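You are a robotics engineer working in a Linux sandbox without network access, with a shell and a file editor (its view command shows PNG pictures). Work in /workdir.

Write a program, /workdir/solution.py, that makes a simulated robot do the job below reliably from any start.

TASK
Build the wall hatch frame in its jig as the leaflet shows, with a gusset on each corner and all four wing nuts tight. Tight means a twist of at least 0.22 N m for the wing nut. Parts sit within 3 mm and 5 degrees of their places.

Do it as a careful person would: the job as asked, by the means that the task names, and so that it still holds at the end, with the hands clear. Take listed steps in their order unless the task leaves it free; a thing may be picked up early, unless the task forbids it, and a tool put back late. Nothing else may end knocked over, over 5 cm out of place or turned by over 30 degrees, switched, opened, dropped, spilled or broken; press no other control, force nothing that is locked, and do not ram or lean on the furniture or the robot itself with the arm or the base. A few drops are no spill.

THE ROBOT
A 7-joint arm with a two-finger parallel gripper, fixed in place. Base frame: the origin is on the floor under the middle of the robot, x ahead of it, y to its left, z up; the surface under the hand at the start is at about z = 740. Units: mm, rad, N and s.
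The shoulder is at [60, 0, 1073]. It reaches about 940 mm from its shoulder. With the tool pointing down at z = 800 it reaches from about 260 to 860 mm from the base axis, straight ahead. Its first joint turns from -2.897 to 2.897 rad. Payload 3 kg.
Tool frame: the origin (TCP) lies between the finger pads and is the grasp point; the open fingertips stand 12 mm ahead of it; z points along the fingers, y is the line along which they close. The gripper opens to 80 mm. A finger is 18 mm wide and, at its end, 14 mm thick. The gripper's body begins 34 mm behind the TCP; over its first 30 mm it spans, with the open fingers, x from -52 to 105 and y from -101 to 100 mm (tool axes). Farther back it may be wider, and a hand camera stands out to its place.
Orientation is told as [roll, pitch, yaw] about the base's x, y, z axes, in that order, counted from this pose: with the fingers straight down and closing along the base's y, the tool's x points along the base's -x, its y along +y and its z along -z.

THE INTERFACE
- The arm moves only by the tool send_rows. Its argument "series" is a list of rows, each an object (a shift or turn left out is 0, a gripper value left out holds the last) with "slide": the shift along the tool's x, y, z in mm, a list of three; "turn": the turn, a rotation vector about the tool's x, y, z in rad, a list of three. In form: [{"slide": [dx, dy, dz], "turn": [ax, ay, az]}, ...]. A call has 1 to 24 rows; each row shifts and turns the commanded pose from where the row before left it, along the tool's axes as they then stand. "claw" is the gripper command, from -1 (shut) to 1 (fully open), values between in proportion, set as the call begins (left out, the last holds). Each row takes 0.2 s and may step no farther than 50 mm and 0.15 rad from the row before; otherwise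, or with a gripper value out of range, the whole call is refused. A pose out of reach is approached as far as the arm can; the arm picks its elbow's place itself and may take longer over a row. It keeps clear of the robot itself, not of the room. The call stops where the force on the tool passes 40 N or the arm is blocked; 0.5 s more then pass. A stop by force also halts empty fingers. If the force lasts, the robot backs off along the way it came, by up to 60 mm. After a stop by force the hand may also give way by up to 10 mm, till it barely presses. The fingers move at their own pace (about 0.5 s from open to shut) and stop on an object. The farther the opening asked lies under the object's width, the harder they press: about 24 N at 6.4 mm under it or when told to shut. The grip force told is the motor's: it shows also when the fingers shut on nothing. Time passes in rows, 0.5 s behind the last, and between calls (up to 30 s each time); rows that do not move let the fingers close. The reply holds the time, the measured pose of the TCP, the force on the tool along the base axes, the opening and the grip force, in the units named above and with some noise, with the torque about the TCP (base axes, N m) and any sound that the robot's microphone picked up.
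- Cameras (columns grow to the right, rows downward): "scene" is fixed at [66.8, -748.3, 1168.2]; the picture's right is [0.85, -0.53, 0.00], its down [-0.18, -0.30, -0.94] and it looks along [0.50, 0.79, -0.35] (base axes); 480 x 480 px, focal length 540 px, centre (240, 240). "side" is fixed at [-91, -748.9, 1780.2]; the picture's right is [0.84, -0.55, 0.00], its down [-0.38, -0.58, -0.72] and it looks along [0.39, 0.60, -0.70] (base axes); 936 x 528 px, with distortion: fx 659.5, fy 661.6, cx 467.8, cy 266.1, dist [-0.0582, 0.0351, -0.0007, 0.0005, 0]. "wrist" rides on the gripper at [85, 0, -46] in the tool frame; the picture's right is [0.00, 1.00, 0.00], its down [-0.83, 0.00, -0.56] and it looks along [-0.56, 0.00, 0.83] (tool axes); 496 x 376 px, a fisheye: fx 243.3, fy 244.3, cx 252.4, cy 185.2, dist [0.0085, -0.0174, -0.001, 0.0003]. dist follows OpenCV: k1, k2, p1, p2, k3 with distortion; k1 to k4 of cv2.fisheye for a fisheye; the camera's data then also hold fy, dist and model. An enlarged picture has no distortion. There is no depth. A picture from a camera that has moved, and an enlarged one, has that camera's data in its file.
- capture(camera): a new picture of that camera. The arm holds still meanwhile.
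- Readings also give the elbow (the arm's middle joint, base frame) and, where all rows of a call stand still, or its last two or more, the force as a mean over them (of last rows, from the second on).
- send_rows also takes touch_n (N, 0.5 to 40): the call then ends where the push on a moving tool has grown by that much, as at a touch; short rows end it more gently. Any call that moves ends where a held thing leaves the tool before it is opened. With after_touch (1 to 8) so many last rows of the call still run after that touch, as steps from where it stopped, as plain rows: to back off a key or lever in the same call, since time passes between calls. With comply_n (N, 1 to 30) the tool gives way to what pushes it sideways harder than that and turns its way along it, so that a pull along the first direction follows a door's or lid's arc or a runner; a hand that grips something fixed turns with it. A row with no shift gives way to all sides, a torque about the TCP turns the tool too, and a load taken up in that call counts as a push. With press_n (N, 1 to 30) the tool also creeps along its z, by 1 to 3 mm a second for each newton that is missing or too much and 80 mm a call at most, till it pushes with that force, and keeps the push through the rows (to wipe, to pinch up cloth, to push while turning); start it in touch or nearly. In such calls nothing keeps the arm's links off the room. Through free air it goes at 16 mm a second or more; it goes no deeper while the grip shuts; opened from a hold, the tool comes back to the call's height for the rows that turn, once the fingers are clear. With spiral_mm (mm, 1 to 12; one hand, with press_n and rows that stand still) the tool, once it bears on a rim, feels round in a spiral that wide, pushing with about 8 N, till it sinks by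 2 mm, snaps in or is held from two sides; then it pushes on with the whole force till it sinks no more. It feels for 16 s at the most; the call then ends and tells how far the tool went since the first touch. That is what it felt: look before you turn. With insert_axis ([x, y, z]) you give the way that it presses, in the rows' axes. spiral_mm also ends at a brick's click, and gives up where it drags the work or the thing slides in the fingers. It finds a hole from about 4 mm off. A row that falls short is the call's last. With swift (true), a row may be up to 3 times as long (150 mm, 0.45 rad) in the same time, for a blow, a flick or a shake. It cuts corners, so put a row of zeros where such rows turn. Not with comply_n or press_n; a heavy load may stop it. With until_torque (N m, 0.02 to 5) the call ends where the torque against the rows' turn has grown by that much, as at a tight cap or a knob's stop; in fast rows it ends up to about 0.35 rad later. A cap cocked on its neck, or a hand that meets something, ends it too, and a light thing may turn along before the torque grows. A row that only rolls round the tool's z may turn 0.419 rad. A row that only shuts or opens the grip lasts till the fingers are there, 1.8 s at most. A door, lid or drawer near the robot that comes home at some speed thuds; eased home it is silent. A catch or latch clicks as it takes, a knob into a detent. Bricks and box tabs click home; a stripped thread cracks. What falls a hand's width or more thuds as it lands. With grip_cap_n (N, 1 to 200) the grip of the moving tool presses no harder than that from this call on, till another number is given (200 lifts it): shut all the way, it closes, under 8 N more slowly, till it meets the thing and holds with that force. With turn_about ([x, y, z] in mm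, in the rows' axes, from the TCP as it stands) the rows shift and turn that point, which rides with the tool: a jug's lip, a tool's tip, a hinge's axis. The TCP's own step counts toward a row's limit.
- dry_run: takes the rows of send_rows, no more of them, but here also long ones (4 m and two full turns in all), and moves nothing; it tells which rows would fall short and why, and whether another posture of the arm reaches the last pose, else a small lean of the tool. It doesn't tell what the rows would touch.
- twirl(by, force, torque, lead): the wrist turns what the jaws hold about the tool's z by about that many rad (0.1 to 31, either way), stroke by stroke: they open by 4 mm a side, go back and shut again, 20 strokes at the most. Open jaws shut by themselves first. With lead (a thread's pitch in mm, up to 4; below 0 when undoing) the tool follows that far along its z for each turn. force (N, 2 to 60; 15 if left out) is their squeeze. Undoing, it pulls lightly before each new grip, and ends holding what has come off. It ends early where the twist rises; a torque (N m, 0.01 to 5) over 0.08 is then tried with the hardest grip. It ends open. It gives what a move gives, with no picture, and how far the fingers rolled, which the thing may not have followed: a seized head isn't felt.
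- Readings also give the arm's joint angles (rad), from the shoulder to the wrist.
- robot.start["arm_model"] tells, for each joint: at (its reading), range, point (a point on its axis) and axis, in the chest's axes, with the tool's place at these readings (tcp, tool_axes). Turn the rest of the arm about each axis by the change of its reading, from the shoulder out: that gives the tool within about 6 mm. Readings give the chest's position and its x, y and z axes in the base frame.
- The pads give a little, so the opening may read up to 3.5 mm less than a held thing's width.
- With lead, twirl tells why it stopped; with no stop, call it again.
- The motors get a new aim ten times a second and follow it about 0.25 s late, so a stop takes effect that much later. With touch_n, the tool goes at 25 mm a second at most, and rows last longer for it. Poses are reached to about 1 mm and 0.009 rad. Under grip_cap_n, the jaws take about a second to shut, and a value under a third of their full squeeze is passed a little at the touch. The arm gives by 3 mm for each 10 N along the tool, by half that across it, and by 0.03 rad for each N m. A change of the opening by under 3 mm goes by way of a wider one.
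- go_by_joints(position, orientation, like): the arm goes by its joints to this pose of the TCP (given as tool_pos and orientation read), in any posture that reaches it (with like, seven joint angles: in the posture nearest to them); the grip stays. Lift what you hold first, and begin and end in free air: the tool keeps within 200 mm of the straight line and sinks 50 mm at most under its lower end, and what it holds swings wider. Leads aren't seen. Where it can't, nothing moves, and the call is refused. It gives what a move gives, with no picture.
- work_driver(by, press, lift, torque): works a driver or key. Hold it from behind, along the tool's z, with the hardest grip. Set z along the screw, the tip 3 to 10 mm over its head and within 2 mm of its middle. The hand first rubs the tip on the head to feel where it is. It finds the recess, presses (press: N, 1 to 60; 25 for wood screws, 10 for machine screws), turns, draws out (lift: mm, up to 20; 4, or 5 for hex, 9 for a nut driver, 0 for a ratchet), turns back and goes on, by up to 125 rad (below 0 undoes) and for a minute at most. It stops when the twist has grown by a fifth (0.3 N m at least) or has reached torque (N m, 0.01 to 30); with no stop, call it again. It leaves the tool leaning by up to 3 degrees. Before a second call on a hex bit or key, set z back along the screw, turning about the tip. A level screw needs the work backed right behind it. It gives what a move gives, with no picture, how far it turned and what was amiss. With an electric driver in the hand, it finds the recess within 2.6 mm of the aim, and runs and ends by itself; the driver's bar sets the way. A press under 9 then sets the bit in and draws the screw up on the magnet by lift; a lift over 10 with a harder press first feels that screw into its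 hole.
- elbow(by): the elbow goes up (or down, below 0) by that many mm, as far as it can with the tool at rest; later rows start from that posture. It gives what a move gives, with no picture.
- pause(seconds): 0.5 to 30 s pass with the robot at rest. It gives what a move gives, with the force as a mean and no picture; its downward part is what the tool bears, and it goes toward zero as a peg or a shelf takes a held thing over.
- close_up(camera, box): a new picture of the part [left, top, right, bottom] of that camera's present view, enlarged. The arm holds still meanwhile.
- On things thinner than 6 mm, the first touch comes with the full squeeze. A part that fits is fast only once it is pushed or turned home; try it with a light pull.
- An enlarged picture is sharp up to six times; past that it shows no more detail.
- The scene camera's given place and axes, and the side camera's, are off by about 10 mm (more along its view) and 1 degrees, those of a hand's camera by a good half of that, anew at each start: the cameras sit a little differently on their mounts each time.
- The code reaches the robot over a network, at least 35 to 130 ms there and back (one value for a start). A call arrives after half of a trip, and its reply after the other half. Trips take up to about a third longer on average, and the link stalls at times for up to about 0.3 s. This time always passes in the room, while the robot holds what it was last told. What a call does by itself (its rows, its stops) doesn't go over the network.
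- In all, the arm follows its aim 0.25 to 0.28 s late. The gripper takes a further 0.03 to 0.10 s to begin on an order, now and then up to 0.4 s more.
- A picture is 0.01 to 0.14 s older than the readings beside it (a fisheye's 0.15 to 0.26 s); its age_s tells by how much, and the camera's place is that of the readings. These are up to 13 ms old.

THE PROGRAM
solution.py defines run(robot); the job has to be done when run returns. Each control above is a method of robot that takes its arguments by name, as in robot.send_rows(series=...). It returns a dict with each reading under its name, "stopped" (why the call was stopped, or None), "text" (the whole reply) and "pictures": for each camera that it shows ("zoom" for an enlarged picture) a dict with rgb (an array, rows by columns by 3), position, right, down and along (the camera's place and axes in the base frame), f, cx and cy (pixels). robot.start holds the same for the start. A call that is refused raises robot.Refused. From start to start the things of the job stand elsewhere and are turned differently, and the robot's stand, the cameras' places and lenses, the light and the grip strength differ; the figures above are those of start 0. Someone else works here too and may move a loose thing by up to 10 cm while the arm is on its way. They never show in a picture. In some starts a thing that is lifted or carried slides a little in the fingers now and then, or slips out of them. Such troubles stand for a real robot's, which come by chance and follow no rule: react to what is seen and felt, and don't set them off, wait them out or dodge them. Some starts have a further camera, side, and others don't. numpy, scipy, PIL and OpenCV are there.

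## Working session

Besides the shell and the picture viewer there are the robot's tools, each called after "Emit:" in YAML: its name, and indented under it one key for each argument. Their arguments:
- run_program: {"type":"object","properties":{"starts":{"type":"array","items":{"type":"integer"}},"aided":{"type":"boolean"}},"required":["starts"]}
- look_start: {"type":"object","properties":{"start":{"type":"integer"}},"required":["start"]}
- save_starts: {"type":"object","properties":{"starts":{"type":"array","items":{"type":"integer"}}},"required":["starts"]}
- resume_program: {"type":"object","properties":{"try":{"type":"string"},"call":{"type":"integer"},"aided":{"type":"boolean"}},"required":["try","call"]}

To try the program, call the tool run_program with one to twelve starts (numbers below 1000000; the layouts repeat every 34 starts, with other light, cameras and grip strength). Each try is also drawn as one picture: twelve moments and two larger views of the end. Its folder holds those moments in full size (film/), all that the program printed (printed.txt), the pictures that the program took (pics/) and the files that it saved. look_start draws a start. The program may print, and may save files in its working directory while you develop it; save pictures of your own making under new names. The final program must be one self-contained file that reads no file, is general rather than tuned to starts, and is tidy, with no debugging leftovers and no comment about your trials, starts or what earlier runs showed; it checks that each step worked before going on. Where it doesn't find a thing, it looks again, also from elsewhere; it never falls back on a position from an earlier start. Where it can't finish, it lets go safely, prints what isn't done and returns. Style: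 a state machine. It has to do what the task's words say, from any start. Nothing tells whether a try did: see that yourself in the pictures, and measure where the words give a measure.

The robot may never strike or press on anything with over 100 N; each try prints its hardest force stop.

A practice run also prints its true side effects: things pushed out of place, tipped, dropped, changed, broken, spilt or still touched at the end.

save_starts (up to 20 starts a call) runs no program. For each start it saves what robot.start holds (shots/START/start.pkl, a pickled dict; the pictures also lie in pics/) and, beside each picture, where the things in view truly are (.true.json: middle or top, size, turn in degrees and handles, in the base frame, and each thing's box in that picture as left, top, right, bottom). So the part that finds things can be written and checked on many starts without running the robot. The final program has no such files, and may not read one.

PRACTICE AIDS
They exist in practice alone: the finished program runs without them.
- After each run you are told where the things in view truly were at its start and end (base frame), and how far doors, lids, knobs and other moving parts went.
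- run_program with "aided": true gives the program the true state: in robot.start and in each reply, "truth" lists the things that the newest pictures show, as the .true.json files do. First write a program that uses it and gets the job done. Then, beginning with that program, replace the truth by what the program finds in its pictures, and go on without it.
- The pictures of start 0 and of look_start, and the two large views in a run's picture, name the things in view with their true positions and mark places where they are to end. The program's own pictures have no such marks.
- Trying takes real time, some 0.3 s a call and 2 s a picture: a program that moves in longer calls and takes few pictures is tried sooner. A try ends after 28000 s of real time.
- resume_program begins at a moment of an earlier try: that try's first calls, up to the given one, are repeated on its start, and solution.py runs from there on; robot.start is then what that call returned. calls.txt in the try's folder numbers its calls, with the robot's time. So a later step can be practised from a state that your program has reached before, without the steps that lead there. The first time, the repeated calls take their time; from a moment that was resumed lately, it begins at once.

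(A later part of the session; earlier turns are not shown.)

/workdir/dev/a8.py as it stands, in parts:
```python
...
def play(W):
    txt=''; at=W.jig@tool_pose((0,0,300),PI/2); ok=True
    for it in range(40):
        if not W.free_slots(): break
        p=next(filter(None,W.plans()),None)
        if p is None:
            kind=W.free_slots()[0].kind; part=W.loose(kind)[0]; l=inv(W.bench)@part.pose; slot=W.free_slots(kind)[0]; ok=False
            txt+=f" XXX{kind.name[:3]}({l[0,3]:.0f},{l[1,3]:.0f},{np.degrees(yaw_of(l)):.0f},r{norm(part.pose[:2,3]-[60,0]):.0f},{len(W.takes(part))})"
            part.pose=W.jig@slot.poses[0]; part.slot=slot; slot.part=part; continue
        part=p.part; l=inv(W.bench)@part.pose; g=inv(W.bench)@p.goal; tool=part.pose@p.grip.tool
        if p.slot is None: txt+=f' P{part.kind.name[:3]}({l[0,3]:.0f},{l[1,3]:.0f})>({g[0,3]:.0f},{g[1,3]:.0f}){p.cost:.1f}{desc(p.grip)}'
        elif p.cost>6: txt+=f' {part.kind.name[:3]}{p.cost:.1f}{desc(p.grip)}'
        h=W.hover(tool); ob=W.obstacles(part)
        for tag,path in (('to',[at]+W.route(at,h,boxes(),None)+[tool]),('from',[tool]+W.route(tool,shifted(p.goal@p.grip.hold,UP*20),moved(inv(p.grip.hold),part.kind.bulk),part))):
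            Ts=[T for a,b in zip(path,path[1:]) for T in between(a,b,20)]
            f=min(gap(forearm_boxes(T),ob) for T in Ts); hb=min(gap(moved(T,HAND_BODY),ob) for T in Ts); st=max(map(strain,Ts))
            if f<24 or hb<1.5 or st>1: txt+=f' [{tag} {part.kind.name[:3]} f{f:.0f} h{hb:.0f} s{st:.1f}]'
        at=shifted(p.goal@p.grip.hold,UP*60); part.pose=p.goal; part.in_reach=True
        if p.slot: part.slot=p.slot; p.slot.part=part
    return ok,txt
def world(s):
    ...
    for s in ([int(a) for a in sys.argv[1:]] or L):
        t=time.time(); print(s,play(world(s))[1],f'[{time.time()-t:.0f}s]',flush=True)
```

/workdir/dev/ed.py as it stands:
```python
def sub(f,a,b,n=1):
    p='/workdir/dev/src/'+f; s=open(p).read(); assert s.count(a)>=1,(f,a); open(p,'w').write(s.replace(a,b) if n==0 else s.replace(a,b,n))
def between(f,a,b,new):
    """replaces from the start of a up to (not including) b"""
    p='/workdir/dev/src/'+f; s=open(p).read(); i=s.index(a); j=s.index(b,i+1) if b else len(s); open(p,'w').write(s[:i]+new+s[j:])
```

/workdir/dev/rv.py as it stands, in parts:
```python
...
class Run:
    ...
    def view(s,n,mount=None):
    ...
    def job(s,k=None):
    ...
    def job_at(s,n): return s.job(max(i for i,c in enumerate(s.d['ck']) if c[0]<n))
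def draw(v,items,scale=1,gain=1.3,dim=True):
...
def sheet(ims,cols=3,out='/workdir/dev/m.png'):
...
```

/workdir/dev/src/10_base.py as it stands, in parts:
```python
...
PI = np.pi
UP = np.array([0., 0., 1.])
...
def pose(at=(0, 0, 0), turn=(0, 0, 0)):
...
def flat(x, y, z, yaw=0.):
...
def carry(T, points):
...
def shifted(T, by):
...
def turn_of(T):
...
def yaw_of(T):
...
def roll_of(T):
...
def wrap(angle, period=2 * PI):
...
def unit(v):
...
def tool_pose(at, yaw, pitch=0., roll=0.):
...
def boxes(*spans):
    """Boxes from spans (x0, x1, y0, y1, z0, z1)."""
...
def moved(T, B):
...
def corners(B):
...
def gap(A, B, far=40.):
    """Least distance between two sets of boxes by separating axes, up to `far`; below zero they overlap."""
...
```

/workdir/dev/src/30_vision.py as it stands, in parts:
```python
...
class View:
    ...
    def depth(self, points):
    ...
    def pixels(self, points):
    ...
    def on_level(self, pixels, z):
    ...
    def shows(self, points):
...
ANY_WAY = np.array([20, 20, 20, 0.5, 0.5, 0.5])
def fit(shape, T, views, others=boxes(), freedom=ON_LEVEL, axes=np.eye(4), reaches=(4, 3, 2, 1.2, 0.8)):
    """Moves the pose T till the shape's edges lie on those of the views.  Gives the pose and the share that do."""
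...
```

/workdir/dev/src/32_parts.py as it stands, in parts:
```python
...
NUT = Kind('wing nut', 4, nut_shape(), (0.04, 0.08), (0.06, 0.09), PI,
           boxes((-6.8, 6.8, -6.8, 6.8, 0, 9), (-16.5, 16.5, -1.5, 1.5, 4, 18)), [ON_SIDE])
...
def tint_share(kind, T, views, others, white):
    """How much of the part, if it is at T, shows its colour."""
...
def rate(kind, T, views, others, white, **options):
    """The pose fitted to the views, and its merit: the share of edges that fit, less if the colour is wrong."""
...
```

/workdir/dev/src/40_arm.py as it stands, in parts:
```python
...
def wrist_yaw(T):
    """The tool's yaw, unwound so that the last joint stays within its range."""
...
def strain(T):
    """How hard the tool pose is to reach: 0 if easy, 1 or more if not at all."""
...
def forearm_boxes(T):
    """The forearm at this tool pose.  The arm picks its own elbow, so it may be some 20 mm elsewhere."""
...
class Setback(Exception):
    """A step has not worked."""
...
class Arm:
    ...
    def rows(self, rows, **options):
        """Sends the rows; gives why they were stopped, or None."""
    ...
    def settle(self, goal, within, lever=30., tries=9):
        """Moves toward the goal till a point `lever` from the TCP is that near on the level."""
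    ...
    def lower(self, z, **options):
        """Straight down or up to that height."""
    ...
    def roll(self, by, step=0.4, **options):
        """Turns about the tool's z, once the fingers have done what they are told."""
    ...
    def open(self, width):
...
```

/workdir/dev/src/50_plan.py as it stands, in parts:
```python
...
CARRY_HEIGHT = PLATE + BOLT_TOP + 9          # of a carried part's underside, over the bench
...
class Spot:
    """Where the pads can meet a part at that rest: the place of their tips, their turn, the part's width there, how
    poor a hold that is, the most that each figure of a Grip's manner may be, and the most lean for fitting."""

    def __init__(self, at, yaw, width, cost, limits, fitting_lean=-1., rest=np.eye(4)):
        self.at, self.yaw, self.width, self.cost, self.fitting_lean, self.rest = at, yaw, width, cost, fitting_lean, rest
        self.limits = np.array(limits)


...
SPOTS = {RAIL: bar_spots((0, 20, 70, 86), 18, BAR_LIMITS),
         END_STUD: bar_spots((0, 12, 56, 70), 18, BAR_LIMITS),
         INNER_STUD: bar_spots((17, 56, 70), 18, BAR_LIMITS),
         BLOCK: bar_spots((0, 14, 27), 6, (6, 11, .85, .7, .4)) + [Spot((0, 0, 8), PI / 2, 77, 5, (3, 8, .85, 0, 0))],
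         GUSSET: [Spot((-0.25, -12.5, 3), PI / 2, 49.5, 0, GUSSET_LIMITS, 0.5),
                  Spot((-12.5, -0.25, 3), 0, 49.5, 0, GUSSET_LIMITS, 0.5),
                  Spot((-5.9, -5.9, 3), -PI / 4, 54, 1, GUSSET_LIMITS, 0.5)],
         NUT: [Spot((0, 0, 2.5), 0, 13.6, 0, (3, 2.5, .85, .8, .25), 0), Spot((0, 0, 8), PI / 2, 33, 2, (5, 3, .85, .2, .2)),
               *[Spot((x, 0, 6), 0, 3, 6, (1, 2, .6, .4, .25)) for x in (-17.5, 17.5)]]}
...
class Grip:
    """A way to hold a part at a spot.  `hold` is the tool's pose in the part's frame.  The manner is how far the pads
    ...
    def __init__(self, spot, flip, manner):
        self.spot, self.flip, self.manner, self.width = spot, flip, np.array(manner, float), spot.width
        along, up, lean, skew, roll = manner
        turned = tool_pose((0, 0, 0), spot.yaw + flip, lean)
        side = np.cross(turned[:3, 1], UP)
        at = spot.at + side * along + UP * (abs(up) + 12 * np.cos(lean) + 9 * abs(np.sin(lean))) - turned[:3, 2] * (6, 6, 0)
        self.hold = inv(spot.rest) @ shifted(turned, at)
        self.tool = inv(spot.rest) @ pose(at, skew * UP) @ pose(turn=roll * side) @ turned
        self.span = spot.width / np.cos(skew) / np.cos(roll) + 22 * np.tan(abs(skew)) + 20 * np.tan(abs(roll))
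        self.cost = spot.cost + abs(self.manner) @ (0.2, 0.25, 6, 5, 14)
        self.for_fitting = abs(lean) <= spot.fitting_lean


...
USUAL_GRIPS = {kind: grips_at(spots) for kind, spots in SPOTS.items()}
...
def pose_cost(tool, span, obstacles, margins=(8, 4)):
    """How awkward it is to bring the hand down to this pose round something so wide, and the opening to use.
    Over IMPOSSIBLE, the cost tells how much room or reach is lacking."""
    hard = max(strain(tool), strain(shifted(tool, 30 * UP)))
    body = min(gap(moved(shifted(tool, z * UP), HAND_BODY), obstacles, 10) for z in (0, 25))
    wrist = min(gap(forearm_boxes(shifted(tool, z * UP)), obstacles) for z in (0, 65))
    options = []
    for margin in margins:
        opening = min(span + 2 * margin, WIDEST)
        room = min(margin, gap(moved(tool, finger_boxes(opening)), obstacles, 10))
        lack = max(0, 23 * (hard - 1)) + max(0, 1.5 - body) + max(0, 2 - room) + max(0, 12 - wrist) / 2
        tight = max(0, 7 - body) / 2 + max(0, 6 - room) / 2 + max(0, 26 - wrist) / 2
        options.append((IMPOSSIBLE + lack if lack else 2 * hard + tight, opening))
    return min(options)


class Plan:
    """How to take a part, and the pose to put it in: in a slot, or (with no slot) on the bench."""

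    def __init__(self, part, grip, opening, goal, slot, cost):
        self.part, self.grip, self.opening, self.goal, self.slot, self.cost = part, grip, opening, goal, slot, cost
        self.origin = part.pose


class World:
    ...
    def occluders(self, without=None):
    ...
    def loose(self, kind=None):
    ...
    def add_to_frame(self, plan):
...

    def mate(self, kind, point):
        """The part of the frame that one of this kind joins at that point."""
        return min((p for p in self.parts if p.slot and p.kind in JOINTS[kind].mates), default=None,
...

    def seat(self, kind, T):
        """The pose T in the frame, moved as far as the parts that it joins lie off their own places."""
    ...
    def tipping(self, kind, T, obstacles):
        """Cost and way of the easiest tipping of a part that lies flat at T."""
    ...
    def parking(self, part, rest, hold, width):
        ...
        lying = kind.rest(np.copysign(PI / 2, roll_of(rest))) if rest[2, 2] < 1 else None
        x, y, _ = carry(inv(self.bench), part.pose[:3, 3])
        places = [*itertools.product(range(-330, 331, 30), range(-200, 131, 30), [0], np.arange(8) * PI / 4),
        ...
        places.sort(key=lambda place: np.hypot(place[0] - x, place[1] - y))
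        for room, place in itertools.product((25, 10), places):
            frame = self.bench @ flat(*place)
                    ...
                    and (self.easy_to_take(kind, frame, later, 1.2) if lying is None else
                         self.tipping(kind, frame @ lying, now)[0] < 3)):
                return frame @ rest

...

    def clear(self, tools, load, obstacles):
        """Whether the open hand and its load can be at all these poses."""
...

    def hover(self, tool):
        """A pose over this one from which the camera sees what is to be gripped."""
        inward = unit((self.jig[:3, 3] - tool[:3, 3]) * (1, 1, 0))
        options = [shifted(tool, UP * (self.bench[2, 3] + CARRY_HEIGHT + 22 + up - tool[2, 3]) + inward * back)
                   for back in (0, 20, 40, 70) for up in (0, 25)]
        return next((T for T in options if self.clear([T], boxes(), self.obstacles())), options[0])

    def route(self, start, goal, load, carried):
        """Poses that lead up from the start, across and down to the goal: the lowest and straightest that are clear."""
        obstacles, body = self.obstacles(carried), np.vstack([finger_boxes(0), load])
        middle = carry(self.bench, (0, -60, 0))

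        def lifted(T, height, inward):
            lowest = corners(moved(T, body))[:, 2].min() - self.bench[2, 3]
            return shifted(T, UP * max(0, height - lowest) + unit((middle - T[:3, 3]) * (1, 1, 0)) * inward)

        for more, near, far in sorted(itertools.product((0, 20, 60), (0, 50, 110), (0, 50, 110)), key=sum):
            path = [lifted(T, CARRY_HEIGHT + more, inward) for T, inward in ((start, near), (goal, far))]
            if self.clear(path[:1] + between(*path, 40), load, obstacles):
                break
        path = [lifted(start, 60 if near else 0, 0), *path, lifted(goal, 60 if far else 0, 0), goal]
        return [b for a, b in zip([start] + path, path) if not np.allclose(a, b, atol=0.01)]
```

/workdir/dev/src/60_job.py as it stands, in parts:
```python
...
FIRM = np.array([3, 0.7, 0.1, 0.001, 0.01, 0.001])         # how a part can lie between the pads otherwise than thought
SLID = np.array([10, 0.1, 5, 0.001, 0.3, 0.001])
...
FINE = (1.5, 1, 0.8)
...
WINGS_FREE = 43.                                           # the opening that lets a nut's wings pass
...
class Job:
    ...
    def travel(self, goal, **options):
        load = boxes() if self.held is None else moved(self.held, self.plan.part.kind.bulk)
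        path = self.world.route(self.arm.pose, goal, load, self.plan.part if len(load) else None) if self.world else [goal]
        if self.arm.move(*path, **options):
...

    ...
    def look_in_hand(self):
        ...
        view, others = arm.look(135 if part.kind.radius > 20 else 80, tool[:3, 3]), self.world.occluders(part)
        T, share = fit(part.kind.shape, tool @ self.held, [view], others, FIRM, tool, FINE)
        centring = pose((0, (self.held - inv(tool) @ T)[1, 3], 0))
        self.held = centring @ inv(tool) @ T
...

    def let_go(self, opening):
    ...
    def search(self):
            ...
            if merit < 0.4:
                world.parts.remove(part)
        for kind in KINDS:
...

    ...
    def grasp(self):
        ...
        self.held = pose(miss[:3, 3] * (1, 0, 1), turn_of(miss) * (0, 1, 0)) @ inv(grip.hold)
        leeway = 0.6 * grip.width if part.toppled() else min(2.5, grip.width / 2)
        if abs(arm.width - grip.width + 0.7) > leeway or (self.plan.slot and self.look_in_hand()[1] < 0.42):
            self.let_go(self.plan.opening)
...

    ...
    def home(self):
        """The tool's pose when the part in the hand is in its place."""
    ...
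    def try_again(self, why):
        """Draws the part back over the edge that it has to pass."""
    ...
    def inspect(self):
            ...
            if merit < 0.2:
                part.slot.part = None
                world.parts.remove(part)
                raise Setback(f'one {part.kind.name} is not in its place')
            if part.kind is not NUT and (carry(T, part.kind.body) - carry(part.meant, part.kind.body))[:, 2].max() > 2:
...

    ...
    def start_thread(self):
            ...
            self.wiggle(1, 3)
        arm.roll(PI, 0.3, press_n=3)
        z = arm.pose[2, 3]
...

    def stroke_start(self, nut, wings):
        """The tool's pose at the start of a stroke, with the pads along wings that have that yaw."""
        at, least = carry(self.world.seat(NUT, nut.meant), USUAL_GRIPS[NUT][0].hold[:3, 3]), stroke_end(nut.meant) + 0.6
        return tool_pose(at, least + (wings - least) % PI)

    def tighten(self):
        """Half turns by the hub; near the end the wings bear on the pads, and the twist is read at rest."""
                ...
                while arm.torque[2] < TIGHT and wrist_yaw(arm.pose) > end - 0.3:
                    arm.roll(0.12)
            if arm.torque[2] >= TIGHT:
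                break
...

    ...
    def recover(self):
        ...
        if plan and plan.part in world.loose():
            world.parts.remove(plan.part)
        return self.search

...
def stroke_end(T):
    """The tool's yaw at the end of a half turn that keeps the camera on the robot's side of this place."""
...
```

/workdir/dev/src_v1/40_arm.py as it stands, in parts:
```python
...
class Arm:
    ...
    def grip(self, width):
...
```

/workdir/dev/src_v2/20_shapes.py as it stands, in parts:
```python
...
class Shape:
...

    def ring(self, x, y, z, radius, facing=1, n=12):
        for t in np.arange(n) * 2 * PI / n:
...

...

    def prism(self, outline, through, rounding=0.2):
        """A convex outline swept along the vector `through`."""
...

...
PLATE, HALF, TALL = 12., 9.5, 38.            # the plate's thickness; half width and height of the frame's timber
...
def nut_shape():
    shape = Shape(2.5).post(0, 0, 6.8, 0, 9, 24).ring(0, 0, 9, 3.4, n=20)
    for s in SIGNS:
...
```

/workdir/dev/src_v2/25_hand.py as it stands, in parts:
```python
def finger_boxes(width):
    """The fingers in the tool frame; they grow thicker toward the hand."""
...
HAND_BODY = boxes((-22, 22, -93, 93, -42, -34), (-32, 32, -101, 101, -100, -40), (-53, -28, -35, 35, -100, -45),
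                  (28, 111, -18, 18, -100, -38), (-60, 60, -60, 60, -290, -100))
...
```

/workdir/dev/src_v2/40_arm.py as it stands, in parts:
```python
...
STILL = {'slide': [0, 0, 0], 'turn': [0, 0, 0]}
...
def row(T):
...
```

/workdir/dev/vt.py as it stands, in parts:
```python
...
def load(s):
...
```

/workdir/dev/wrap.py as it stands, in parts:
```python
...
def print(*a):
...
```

```bash
cd /workdir/dev; export OMP_NUM_THREADS=1 OPENBLAS_NUM_THREADS=1; sed -e "s|            if f<24 or hb<1.5 or st>1: txt.*|            if f<18 or hb<1:\n                k=int(np.argmin([min(gap(moved(T,HAND_BODY),ob),gap(forearm_boxes(T),ob)-17) for T in Ts])); T=Ts[k]; o=int(np.argmin([gap(moved(T,HAND_BODY),b[None]) for b in ob])); B=inv(W.bench); print('  ',tag,part.kind.name,f'{f:.0f} {hb:.0f}',desc(p.grip),round(p.cost,1),'at',carry(B,T[:3,3]).round(),k,len(Ts),'obst',o,carry(B,ob[o,3]).round(),'path',[carry(B,U[:3,3]).round().tolist() for U in path])|" -e "s/print(s,play(world(s))\[1\]/play(world(s)); print(s/" a8.py > a8b.py; (python3 a8b.py 10 14 16 > o1.txt &  python3 a8b.py 5 15 > o2.txt; wait); cat o1.txt o2.txt | sed 's/\.0//g'
```

```text
   to inner stud 40 -12 w19x17S-.60 6.6 at [163. 191. 100.] 16 26 obst 22 [-111.  278.  128.] path [[-44, -17, 102], [138, 153, 100], [198, 245, 100], [198, 245, 30]]
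10 [3s]
   to wing nut 40 -7 w14L.50S-.60 6.9 at [-360. -168.  100.] 30 41 obst 2 [-485. -125.  350.] path [[-131, -90, 136], [-316, -155, 100], [-422, -187, 100], [-422, -187, 17]]
   from wing nut 40 -7 w14L.50S-.60 6.9 at [-360. -168.   88.] 8 19 obst 2 [-485. -125.  350.] path [[-422, -187, 17], [-422, -187, 77], [-316, -155, 95], [-330, -173, 95], [-330, -173, 37]]
14 [10s]
   to end stud 16 8 w19 3.9 at [-371.   83.  100.] 25 31 obst 3 [-676.  140.  350.] path [[-131, 0, 102], [-371, 83, 100], [-371, 83, 30]]
   from end stud 14 8 w19 3.9 at [-371.   83.  108.] 4 36 obst 3 [-676.  140.  350.] path [[-371, 83, 30], [-371, 83, 108], [130, 0, 108], [130, 0, 62]]
16 [5s]
   to block 40 -2 w19x-28L.22S-.16R-.33 12.4 at [364. 199. 100.] 25 33 obst 22 [107. 278. 128.] path [[-73, -34, 102], [390, 213, 100], [390, 213, 29]]
5 [24s]
   from wing nut 33 -0 w14L.50 4.8 at [-412.   78.   77.] 3 15 obst 3 [-676.  140.  350.] path [[-412, 78, 17], [-412, 78, 77], [-365, 62, 95], [-330, 67, 95], [-330, 67, 37]]
15 [6s]
```

```bash
cd /workdir/dev; export OMP_NUM_THREADS=1 OPENBLAS_NUM_THREADS=1; python3 - <<'E'
from ed import *
between('50_plan.py','    def clear(self, tools',None,'''    def hover(self, tool):
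        """A pose over this one from which the camera sees what is to be gripped."""
        inward, obstacles = unit((self.jig[:3, 3] - tool[:3, 3]) * (1, 1, 0)), self.obstacles()
        return max((shifted(tool, UP * (self.bench[2, 3] + CARRY_HEIGHT + 22 + up - tool[2, 3]) + inward * back)
                    for back in (0, 20, 40, 70) for up in (0, 25)), key=lambda T: leeway(T, boxes(), obstacles))

    def route(self, start, goal, load, carried):
        """Poses that lead up from the start, across and down to the goal: the lowest and straightest that are clear."""
        obstacles, body = self.obstacles(carried), np.vstack([finger_boxes(0), load])

        def lifted(T, height, inward=(0, 0, 0)):
            lowest = corners(moved(T, body))[:, 2].min() - self.bench[2, 3]
            way = inward * unit((0, -60, 0) - carry(inv(self.bench), T[:3, 3]) * (1, 1, 0))
            return shifted(T, UP * max(0, height - lowest) + self.bench[:3, :3] @ way)

        inwards = [np.array((x, y, 0)) for x, y in ((0, 0), (50, 50), (110, 110), (110, 0), (0, 130))]
        enough = min(leeway(lifted(T, 60), boxes(), obstacles) for T in (start, goal)) - 0.5
        best, most = None, -np.inf
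        for more, near, far in sorted(itertools.product((0, 20, 60), inwards, inwards), key=lambda w: w[0] + norm(w[1]) + norm(w[2])):
            up, down = lifted(start, CARRY_HEIGHT + more, near), lifted(goal, CARRY_HEIGHT + more, far)
            path = [lifted(start, 60) if near.any() else up, up, down, lifted(goal, 60) if far.any() else down]
            least = 0
            for T in (T for a, b in zip(path, path[1:]) for T in between(a, b, 30)):
                least = min(least, leeway(T, load, obstacles))
                if least <= most:
                    break
            else:
                best, most = path + [goal], least
            if most > enough:
                break
        return [b for a, b in zip([start] + best, best) if not np.allclose(a, b, atol=0.01)]
''')
sub('50_plan.py','''class Plan:''','''def leeway(T, load, obstacles):
    """Zero if the arm, the open hand and its load have room at this pose; else, below zero, how much is lacking."""
    hand = np.vstack([HAND_BODY, boxes((-10, 10, -62, 62, -34, 12)), load])
    return min(0, 8 * (1 - strain(T)), gap(moved(T, hand), obstacles, 10) - 4, (gap(forearm_boxes(T), obstacles) - 26) / 2)


class Plan:''')
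sub('50_plan.py','for z in (0, 65))','for z in (0, 75))')
sub('50_plan.py','max(0, 12 - wrist) / 2','max(0, 16 - wrist) / 2')
sub('50_plan.py','max(0, 26 - wrist) / 2','max(0, 28 - wrist) / 2')
sub('60_job.py','        leeway = 0.6 * grip','        allowed = 0.6 * grip')
sub('60_job.py','0.7) > leeway or','0.7) > allowed or')
E
K=$(python3 -c "
import pickle; print(*pickle.load(open('layouts.pkl','rb')))"); set -- $K; (python3 a8.py ${@:1:8} > o1.txt &  python3 a8.py ${@:9} > o2.txt; wait); cat o1.txt o2.txt | sed -E 's/ P[a-z ]{3}\(-?[0-2]?[0-9]{1,2},[^ ]*//g; s/ (blo|gus|win|inn)[0-9][^ ]*//g; s/ P[a-z ]{3}\([34][^ ]*//g'
```

```text
0  end6.8w19x-57L-.25 Pwin(-404,-67)>(-330,-80)7.0w33L.80 [9s]
1  [to blo f40 h4 s1.2] [from blo f40 h4 s1.2] [to gus f40 h36 s1.2] [from gus f40 h36 s1.2] Pwin(-388,-130)>(-330,-140)3.5w33L-.25 [8s]
2  [15s]
3  [from end f39 h22 s1.2] Pwin(-374,-96)>(-330,-110)3.0w33 [11s]
4  end7.1w19x-57L-.25 [17s]
5  Pend(-411,77)>(-330,70)6.5w19L.09R.33 Pwin(-385,-125)>(-330,-140)2.2w14L-.25 [25s]
6  Pend(-381,-18)>(-330,-20)2.1w19L-.25 [from end f34 h-5 s0.7] [10s]
7  [10s]
9  Pend(-396,-35)>(-330,-50)3.1w19L.13S-.03R-.10 [to gus f40 h17 s1.3] [from gus f40 h20 s1.3] [to win f40 h40 s1.2] [from win f40 h40 s1.1] [14s]
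10  end6.1w19x55L-.25 [3s]
12  [7s]
13  Pwin(-412,27)>(-330,40)6.2w14L.66S-.33 [12s]
14  [from end f22 h28 s0.0] Pwin(-423,-184)>(-330,-170)6.9w14L.50S-.60 [10s]
15  Pwin(-413,81)>(-330,70)4.8w14L.50 [from win f33 h-0 s0.1] [7s]
16  [to win f40 h13 s1.1] [5s]
```

```bash
cd /workdir/dev; export OMP_NUM_THREADS=1 OPENBLAS_NUM_THREADS=1; python3 - <<'E'
from ed import *
sub('50_plan.py','for z in (0, 25))','for z in (0, 30, 60))')
E
(python3 a8b.py 6 0 13 5 3 > o1.txt &  python3 a8b.py 15 14 1 9 16 10 12 > o2.txt; wait); cat o1.txt o2.txt | sed 's/\.0//g'
```

```text
6 [11s]
0 [10s]
13 [13s]
5 [29s]
3 [12s]
   from wing nut -11 -13 w33L.75 6.5 at [-267.   37.  121.] 26 54 obst 3 [-676.  140.  350.] path [[-409, 82, 23], [-409, 82, 83], [-305, 46, 121], [-227, 27, 121], [-330, 66, 83], [-330, 66, 43]]
15 [8s]
14 [11s]
1 [9s]
9 [16s]
16 [6s]
10 [4s]
12 [8s]
```

```bash
cd /workdir/dev; export OMP_NUM_THREADS=1 OPENBLAS_NUM_THREADS=1; python3 - <<'E'
from ed import *
between('50_plan.py','        x, y, _ = carry(inv(self.bench), part.pose','        for room, place in','''        start = part.pose @ hold
        places = [*itertools.product(range(-330, 331, 30), range(-200, 131, 30), [0], np.arange(8) * PI / 4),
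                  *itertools.product([0], (-20, 0, 20), [PLATE], (0, PI))]
        origin = inv(self.bench) @ part.pose @ inv(rest)
        places.sort(key=lambda place: norm(place[:2] - origin[:2, 3]) + 10 * abs(wrap(place[3] - yaw_of(origin))))
''')
sub('50_plan.py','''                         self.tipping(kind, frame @ lying, now)[0] < 3)):''','''                         self.tipping(kind, frame @ lying, now)[0] < 3)
                    and self.route(start, frame @ rest @ hold, moved(inv(hold), kind.bulk), part)[1] > -3):''')
sub('50_plan.py','''the lowest and straightest that are clear."""''','''the lowest and straightest that are clear.
        Also gives the leeway along them."""''')
sub('50_plan.py','''atol=0.01)]
''','''atol=0.01)], most
''')
sub('60_job.py','''self.plan.part if len(load) else None) if self.world''','''self.plan.part if len(load) else None)[0] if self.world''')
E
sed -i 's/boxes(),None)+/boxes(),None)[0]+/; s/part.kind.bulk),part)))/part.kind.bulk),part)[0]))/' a8.py a8b.py
K=$(python3 -c "
import pickle; print(*pickle.load(open('layouts.pkl','rb')))"); set -- $K; (python3 a8.py ${@:1:8} > o1.txt &  python3 a8.py ${@:9} > o2.txt; wait); cat o1.txt o2.txt | sed -E 's/ P[a-z ]{3}\(-?[0-2]?[0-9]{1,2},[^ ]*//g; s/ (blo|gus|win|inn)[0-9][^ ]*//g; s/ P[a-z ]{3}\([34][^ ]*//g'
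```

```text
0  end6.8w19x-57L-.25 Pwin(-404,-67)>(-330,-80)7.0w33L.80 [11s]
1  [to blo f40 h4 s1.2] [from blo f40 h4 s1.2] [to gus f40 h36 s1.2] [from gus f40 h36 s1.2] Pwin(-388,-130)>(-330,-140)3.5w33L-.25 [9s]
2  [17s]
3  [from end f39 h22 s1.2] Pwin(-374,-96)>(-330,-110)3.0w33 [12s]
4  end7.1w19x-57L-.25 XXXblo(392,93,74,r860,2) [78s]
5  XXXend(-411,77,-136,r831,2) XXXblo(417,220,14,r873,2) Pwin(-385,-125)>(-330,-140)2.2w14L-.25 [90s]
6  Pend(-381,-18)>(-330,-20)2.1w19L-.25 [11s]
7  [11s]
9  Pend(-396,-35)>(-300,-200)5.2w19x55L-.22R.07 [to gus f40 h17 s1.3] [from gus f40 h20 s1.3] [to win f40 h40 s1.2] [from win f40 h40 s1.1] [19s]
10  end6.1w19x55L-.25 [4s]
12  [8s]
13  Pwin(-412,27)>(-270,70)6.2w14L.66S-.33 [19s]
14  [from end f22 h28 s0.0] Pwin(-423,-184)>(-330,-170)7.6w3x-19L-.25 [84s]
15  Pwin(-413,81)>(-330,70)6.5w33L.75 [7s]
16  [to win f40 h13 s1.1] [6s]
```

```bash
cd /workdir/dev; export OMP_NUM_THREADS=1 OPENBLAS_NUM_THREADS=1; python3 - <<'E'
from rv import *
R=Run('025_start5'); j=R.job(); p=j.world.loose()[0]; P=p.pose[:3,3]
ims=[]
for n in R.views:
    if n>=700:
        v=R.view(n)
        if v.shows(P[None])[0]:
            u=v.pixels(P[None])[0].astype(int); print(n,u,v.depth(P)/v.focal)
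            if u.min()<25 or u[0]>v.image.shape[1]-25 or u[1]>v.image.shape[0]-25: continue
            for it in ([],[(NUT.shape,p.pose)]):
                im=draw(v,it,6); ims.append(im[(u[1]-25)*6:(u[1]+25)*6,(u[0]-25)*6:(u[0]+25)*6])
for n in (456,459,466):
    v=R.view(n); ims.append(cv2.resize(draw(v,[(NUT.shape,T) for m,k,T in R.d['fits'] if m==n and k=='wing nut'][-1:],1),(300,300)))
sheet(ims,4)
E
```

```text
711 [141 290] 1.2162321111753838
713 [317 278] 1.1729050383438995
715 [399 440] 1.2987227250915876
725 [364 402] 1.3400710576059536
729 [  6 378] 1.1126205276810137
```

View /workdir/dev/m.png

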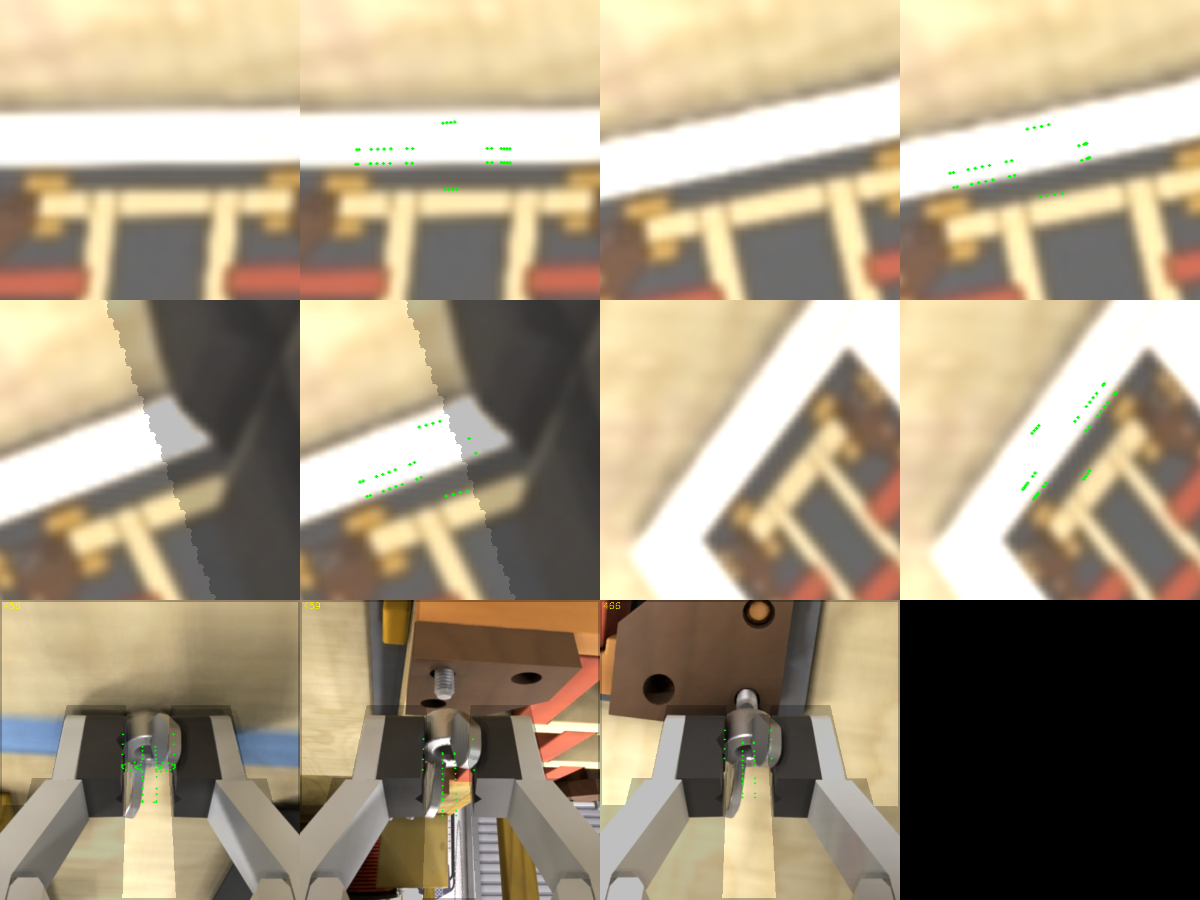

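```bash
cd /workdir/dev; export OMP_NUM_THREADS=1 OPENBLAS_NUM_THREADS=1; python3 - <<'E'
from ed import *
sub('50_plan.py','''atol=0.01)], most
''','''atol=0.01)], most - enough
''')
sub('50_plan.py','''Also gives the leeway along them."""''','''Also gives the leeway along them, less that at their ends."""''')
sub('50_plan.py','part)[1] > -3):','part)[1] > -2):')
sub('50_plan.py','''    poor a hold that is, the most that each figure of a Grip's manner may be, and the most lean for fitting."""

    def __init__(self, at, yaw, width, cost, limits, fitting_lean=-1., rest=np.eye(4)):
        self.at, self.yaw, self.width, self.cost, self.fitting_lean, self.rest = at, yaw, width, cost, fitting_lean, rest
        self.limits = np.array(limits)
''','''    poor a hold that is, the most that each figure of a Grip's manner may be, the most lean for fitting, and how
    far the part can stay skewed between the shut pads."""

    def __init__(self, at, yaw, width, cost, limits, fitting_lean=-1., play=0., rest=np.eye(4)):
        self.at, self.yaw, self.width, self.cost, self.limits = at, yaw, width, cost, np.array(limits)
        self.fitting_lean, self.play, self.rest = fitting_lean, play, rest
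''')
sub('50_plan.py','(3, 2.5, .85, .8, .25), 0),','(3, 2.5, .85, .8, .25), 0, 0.5),')
sub('50_plan.py','''self.hold = inv(spot.rest) @ shifted(turned, at)''','''self.hold = inv(spot.rest) @ pose(at, np.clip(skew, -spot.play, spot.play) * UP) @ turned''')
sub('60_job.py','''        T, share = fit(part.kind.shape, tool @ self.held, [view], others, FIRM, tool, FINE)
''','''        play = self.plan.grip.spot.play * np.array([0, 0, 0, 0, 0, 0.1])
        T, share = fit(part.kind.shape, tool @ self.held, [view], others, FIRM + play, tool, FINE)
''')
between('60_job.py','        arm.roll(PI, 0.3, press_n=3)','    def stroke_start','''        turning = [row(self.held @ flat(0, 0, 0, -0.149) @ inv(self.held))] * 21
        arm.rows(turning + [STILL] * 3, press_n=3, insert_axis=(-self.held[:3, 2]).tolist())
        z = arm.pose[2, 3]
        arm.lower(z + 3.5, step=2)
        if arm.force[2] > hanging - 0.8 and not 1 < home[2, 3] + self.rims[0] - z < 3:
            return self.try_again('does not catch its thread')
        arm.lower(z, step=2)
        self.let_go(WINGS_FREE)
        self.world.add_to_frame(self.plan)
        arm.settle(self.nut_grip(self.plan.part, wrist_yaw(arm.pose)), 2, 0)
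        return self.tighten

    def nut_grip(self, nut, yaw):
        return tool_pose(carry(self.world.seat(NUT, nut.meant), USUAL_GRIPS[NUT][0].hold[:3, 3]), yaw)

''')
between('60_job.py','        at, least = carry(self.world.seat(NUT','    def tighten','''        least = stroke_end(nut.meant) + 0.6
        return self.nut_grip(nut, least + (wings - least) % PI)

''')
sub('60_job.py','''                    arm.roll(0.12)
''','''                    arm.roll(0.09)
            if arm.width < 8:
                arm.open(WINGS_FREE)
                self.world.strike_off(nut)
                raise Setback('the wing nut is not on its bolt')
''')
sub('60_job.py','''                part.slot.part = None
                world.parts.remove(part)
''','''                world.strike_off(part)
''')
sub('50_plan.py','''    def mate(self, kind, point):''','''    def strike_off(self, part):
        """Forgets a part that is not where it was thought to be."""
        self.parts.remove(part)
        if part.slot:
            part.slot.part = None

    def mate(self, kind, point):''')
sub('60_job.py','world.parts.remove(part)','world.strike_off(part)',0)
sub('60_job.py','world.parts.remove(plan.part)','world.strike_off(plan.part)',0)
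E
cat > d3.py <<'E'
from rv import *
for d in sorted(glob.glob('/workdir/runs/025*')):
    R=Run(d.split('/')[-1]); out=[]
    for k,(n,name,_) in enumerate(R.d['ck']):
        if name!='grasp': continue
        j=R.job(k); p=j.plan
        if p.part.kind is not NUT or p.grip.width>14 or p.grip.width<10: continue
        g=Grip(SPOTS[NUT][0],p.grip.flip,p.grip.manner)
        nxt=min(m for m in R.views if m>n); v=R.view(nxt)
        if v.width>14: continue
        T,s=fit(NUT.shape,v.tool@inv(g.hold),[v],j.world.occluders(p.part),FIRM+np.array([0,0,0,0,0,.05]),v.tool,FINE); D=inv(v.tool)@T@g.hold
        slid=max((fit(NUT.shape,v.tool@pose((x,0,z),(0,pitch,0))@inv(g.hold),[v],j.world.occluders(p.part),SLID,v.tool) for x in (0,-5,5) for z in (0,6) for pitch in (0,-.2,.2)),key=second)
        out.append(f'{g.manner[3]:.1f}:{s:.2f}/{slid[1]:.2f}({D[0,3]:.1f},{D[1,3]:.1f},{turn_of(D)[2]:.2f})')
    print(d[-6:],*out)
E
python3 d3.py; python3 a8.py 4 5 14 | sed -E 's/ P[a-z ]{3}\(-?[0-2]?[0-9]{1,2},[^ ]*//g; s/ (blo|gus|win|inn)[0-9][^ ]*//g'; python3 - <<'E'
from rv import *
R=Run('025_start5'); ns=[n for n in R.views if n>=690][:4]+[711,713]
sheet([cv2.resize(draw(R.view(n),[],1),None,fx=.8,fy=.8) for n in ns],3)
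E
```

```text
start1 0.0:0.81/0.77(0.4,-0.2,-0.00) 0.6:0.63/0.63(0.1,-0.0,-0.01) 0.0:0.80/0.81(0.6,0.0,0.01) 0.0:0.78/0.80(1.0,-0.0,0.01)
start2 0.0:0.83/0.82(0.3,0.1,0.00) 0.0:0.91/0.92(1.3,-0.0,-0.00) 0.0:0.90/0.91(1.5,0.0,-0.00) 0.0:0.93/0.92(1.3,-0.0,0.00)
start3 0.0:0.91/0.84(0.5,0.2,0.00) 0.0:0.86/0.84(-0.2,0.0,-0.01) 0.0:0.90/0.91(1.0,-0.1,0.00) 0.0:0.87/0.87(-0.2,0.0,-0.00)
start5 0.0:0.88/0.75(0.1,0.3,-0.00) 0.3:0.76/0.63(0.1,-0.2,0.04) 0.0:0.94/0.91(1.4,-0.1,-0.01) 0.0:0.90/0.91(1.7,-0.1,0.00) 0.0:0.84/0.84(0.5,-0.1,-0.00) 0.0:0.92/0.90(-0.3,0.1,-0.00)
start6 0.0:0.90/0.90(0.1,-0.0,0.00) 0.0:0.90/0.86(0.6,0.2,-0.00) 0.0:0.92/0.92(-1.1,-0.1,-0.00) 0.0:0.95/0.92(0.2,-0.1,-0.01)
start7 0.0:0.87/0.85(0.9,0.1,0.00) 0.3:0.86/0.84(1.9,0.0,0.02) 0.0:0.94/0.93(-1.1,0.0,-0.00) 0.0:0.84/0.85(0.7,-0.0,-0.00) 0.0:0.90/0.77(-1.5,0.3,0.01)
start8 0.0:0.83/0.83(0.8,0.0,-0.01) 0.0:0.90/0.89(1.3,0.0,0.01) 0.3:0.75/0.61(1.2,-0.0,0.03) 0.0:0.85/0.86(1.4,-0.0,-0.00) 0.3:0.70/0.65(0.1,0.1,0.02)
start9 0.0:0.81/0.80(1.0,-0.2,-0.01) 0.0:0.83/0.81(0.3,-0.2,0.00) 0.0:0.90/0.90(-0.4,0.2,0.00) 0.0:0.83/0.83(0.4,0.2,0.00)
4  end7.1w19x-57L-.25 Pblo(392,93)>(330,40)8.5w19x-31L.60S-.70 [22s]
5  Pend(-411,77)>(-330,70)6.5w19L.09R.29 Pblo(417,220)>(330,130)12.4w19x-28L.22S-.16R-.33 Pwin(-385,-125)>(-330,-140)2.2w14L-.25 [32s]
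14  [from end f22 h28 s0.0] Pwin(-423,-184)>(-330,-170)6.9w14L.50S-.60 [12s]
```

View /workdir/dev/m.png

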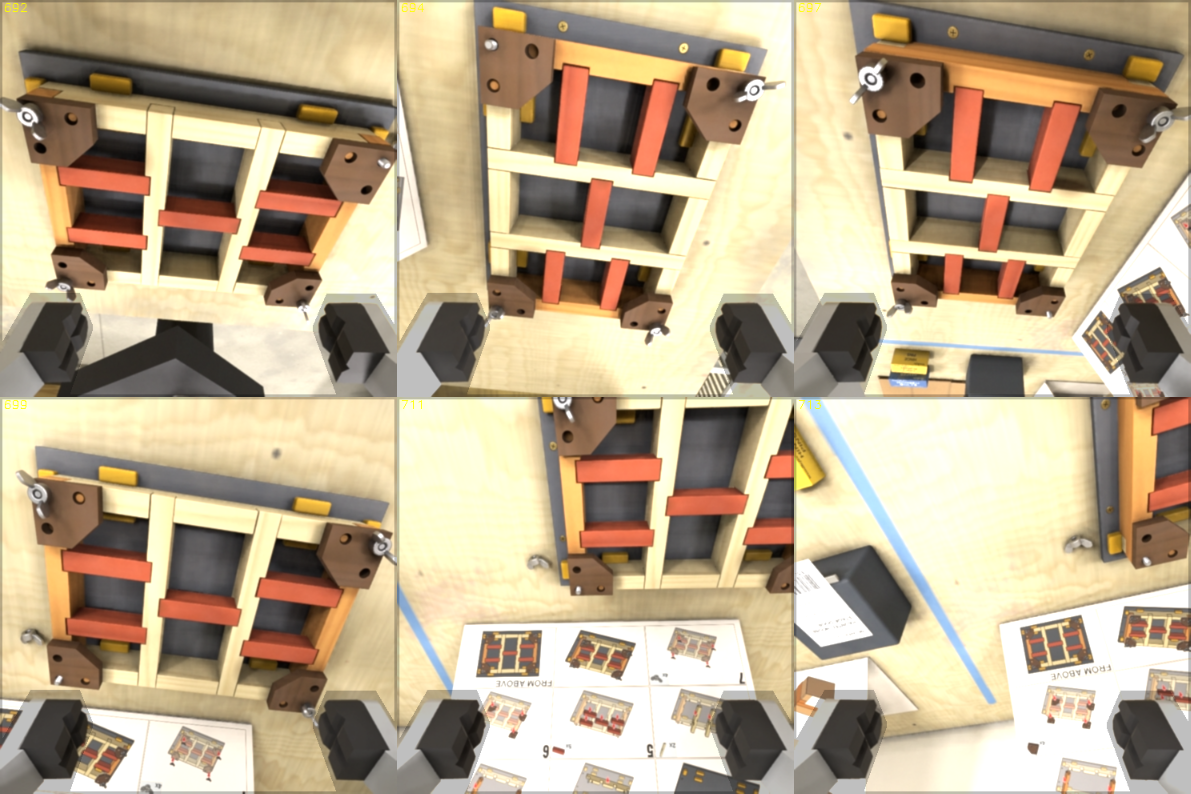

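```bash
cd /workdir/dev; export OMP_NUM_THREADS=1 OPENBLAS_NUM_THREADS=1; cat > d4.py <<'E'
from rv import *
R=Run('025_start5'); j=R.job(197); W=j.world; B=inv(W.bench)
views=[R.view(n) for n in R.views if 701<n<=717]; allv=[R.view(n) for n in R.views if 690<n<=717]
others=W.occluders(); rng=np.random.default_rng(0)
P=R.view(711).on_level(np.array([[178,207.]]),746)[0]; print(carry(B,P))
res=[]
for i in range(300):
    T=pose(P+rng.normal(size=3)*(3,3,1),Rotation.random(random_state=i).as_rotvec())@pose((0,0,-9))
    T,m=rate(NUT,T,views,others,j.white,freedom=ANY_WAY,reaches=(6,4,2.5,1.2)); res.append((m,T))
res.sort(key=lambda r:-r[0])
for m,T in res[:8]:
    L=B@T; print(round(m,2),carry(L,(0,0,9)).round(1),'yaw %.2f pitch %.2f roll %.2f'%(yaw_of(L),-np.arcsin(L[2,0]),roll_of(L)),'low',carry(L,NUT.shape.edges[:,:3])[:,2].min().round(1), 'tint',round(tint_share(NUT,T,views,others,j.white),2))
T=res[0][1]; ims=[]
for v in allv:
    if v.shows(P[None])[0]:
        u=v.pixels(P[None])[0].astype(int)
        if u.min()<25 or u[0]>v.image.shape[1]-25 or u[1]>v.image.shape[0]-25: continue
        for it in ([],[(NUT.shape,T)]):
            im=draw(v,it,4,1); ims.append(im[(u[1]-25)*4:(u[1]+25)*4,(u[0]-25)*4:(u[0]+25)*4])
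sheet(ims[:12],6)
E
python3 d4.py
```

```text
[184.196  86.72    6.002]
0.51 [188.2  85.7   6.4] yaw -2.88 pitch -0.29 roll 1.47 low -0.4 tint 0.81
0.5 [188.4  85.5   7.2] yaw -2.87 pitch -0.32 roll 1.53 low 0.4 tint 0.82
0.49 [187.6  86.9   4.9] yaw -2.94 pitch -0.27 roll 1.33 low -1.7 tint 0.78
0.47 [178.   86.7   6.6] yaw 2.30 pitch 0.40 roll 2.32 low -5.3 tint 0.62
0.47 [186.6  82.1   6.2] yaw -0.21 pitch -0.53 roll -2.52 low -7.8 tint 0.38
0.46 [178.7  84.4   9.7] yaw 2.29 pitch 0.40 roll 2.25 low -2.0 tint 0.68
0.46 [186.2  87.2   6. ] yaw 0.05 pitch 0.29 roll -1.11 low -0.2 tint 0.63
0.46 [186.   87.3   6.3] yaw -3.14 pitch -0.24 roll 1.20 low -0.1 tint 0.63
```

View /workdir/dev/m.png

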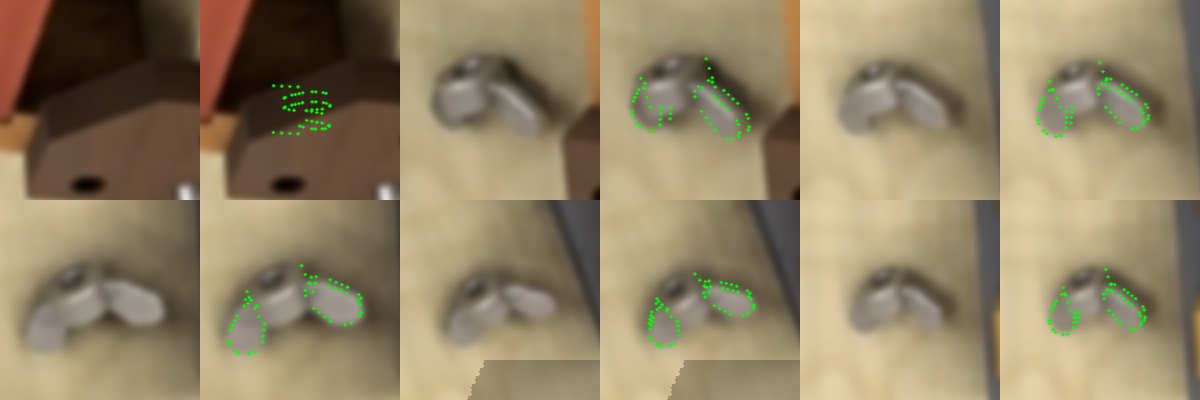

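```bash
cd /workdir/dev; export OMP_NUM_THREADS=1 OPENBLAS_NUM_THREADS=1; cat > d5.py <<'E'
from rv import *
import rv
res={}
for d in sorted(glob.glob('/workdir/runs/025*')):
    R=Run(d.split('/')[-1])
    for n,k,T in R.d['fits']:
        if k!='wing nut' or n not in R.views or T[2,2]<.99: continue
        v=R.view(n); j=R.job_at(n); inhand=v.width<35 and norm(T[:3,3]-v.tool[:3,3])<30
        if inhand and v.width>14: continue
        part=min((p for p in j.world.parts if p.kind is NUT),key=lambda p:norm((p.pose-T)[:3,3])) if not inhand else j.plan.part
        o=j.world.occluders(part)
        U,s=fit(NUT.shape,T,[v],o,FIRM,v.tool,FINE) if inhand else fit(NUT.shape,T,[v],o)
        res.setdefault('hand' if inhand else 'far' if v.depth(T[:3,3])>250 else 'near',[]).append([s,*(inv(v.tool)@U-inv(v.tool)@T)[:3,3]])
for k,v in res.items(): v=np.array(v); print(k,len(v),'share',np.percentile(v[:,0],[5,50]).round(2),'shift',np.median(v[:,1:],0).round(2),np.percentile(abs(v[:,1:]),90,axis=0).round(2))
E
python3 d5.py; python3 - <<'E'
from ed import *
between('20_shapes.py','    def ring(self','    def prism','''    def ring(self, x, y, z, radius, facing=1, n=12, hole=True):
        for t in np.arange(n) * 2 * PI / n:
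            c, s = np.cos(t), np.sin(t)
            row = np.r_[x + radius * c, y + radius * s, z, -s, c, 0, UP * facing, UP * facing if hole else (c, s, 0), 0, 1]
            self.edges = np.vstack([self.edges, row])
        return self

    def post(self, x, y, radius, z0, z1, n=8):
        self.posts.append((x, y, radius, z0, z1))
        return self.ring(x, y, z1, radius, n=n, hole=False)

''')
sub('20_shapes.py','.ring(0, 0, 9, 3.4, n=20)','.ring(0, 0, 0, 6.8, -1, 24, hole=False)\n    shape.ring(0, 0, 9, 3.4, n=20).ring(0, 0, 0, 3.4, -1, 20)')
E
python3 d5.py; python3 d4.py | head -5
```

```text
near 73 share [0.39 0.82] shift [-0.  0.  0.] [0.09 0.21 0.02]
far 22 share [0.   0.66] shift [0. 0. 0.] [0.56 0.69 0.16]
hand 68 share [0.5  0.88] shift [0.01 0.   0.  ] [0.04 0.2  0.  ]
near 73 share [0.39 0.8 ] shift [-0.06  0.   -0.  ] [0.14 0.22 0.02]
far 22 share [0.   0.63] shift [0. 0. 0.] [0.67 0.76 0.14]
hand 68 share [0.5  0.83] shift [-0.07 -0.    0.  ] [0.32 0.2  0.  ]
[184.196  86.72    6.002]
0.53 [188.4  86.2   6.6] yaw -2.85 pitch -0.35 roll 1.51 low -0.6 tint 0.82
0.52 [188.7  85.6   7.3] yaw -2.82 pitch -0.36 roll 1.53 low 0.2 tint 0.81
0.47 [188.7  86.8   6.7] yaw -2.88 pitch -0.15 roll 1.47 low -0.9 tint 0.73
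0.46 [186.7  86.1   7.3] yaw 0.06 pitch 0.26 roll -1.50 low -0.1 tint 0.73
```

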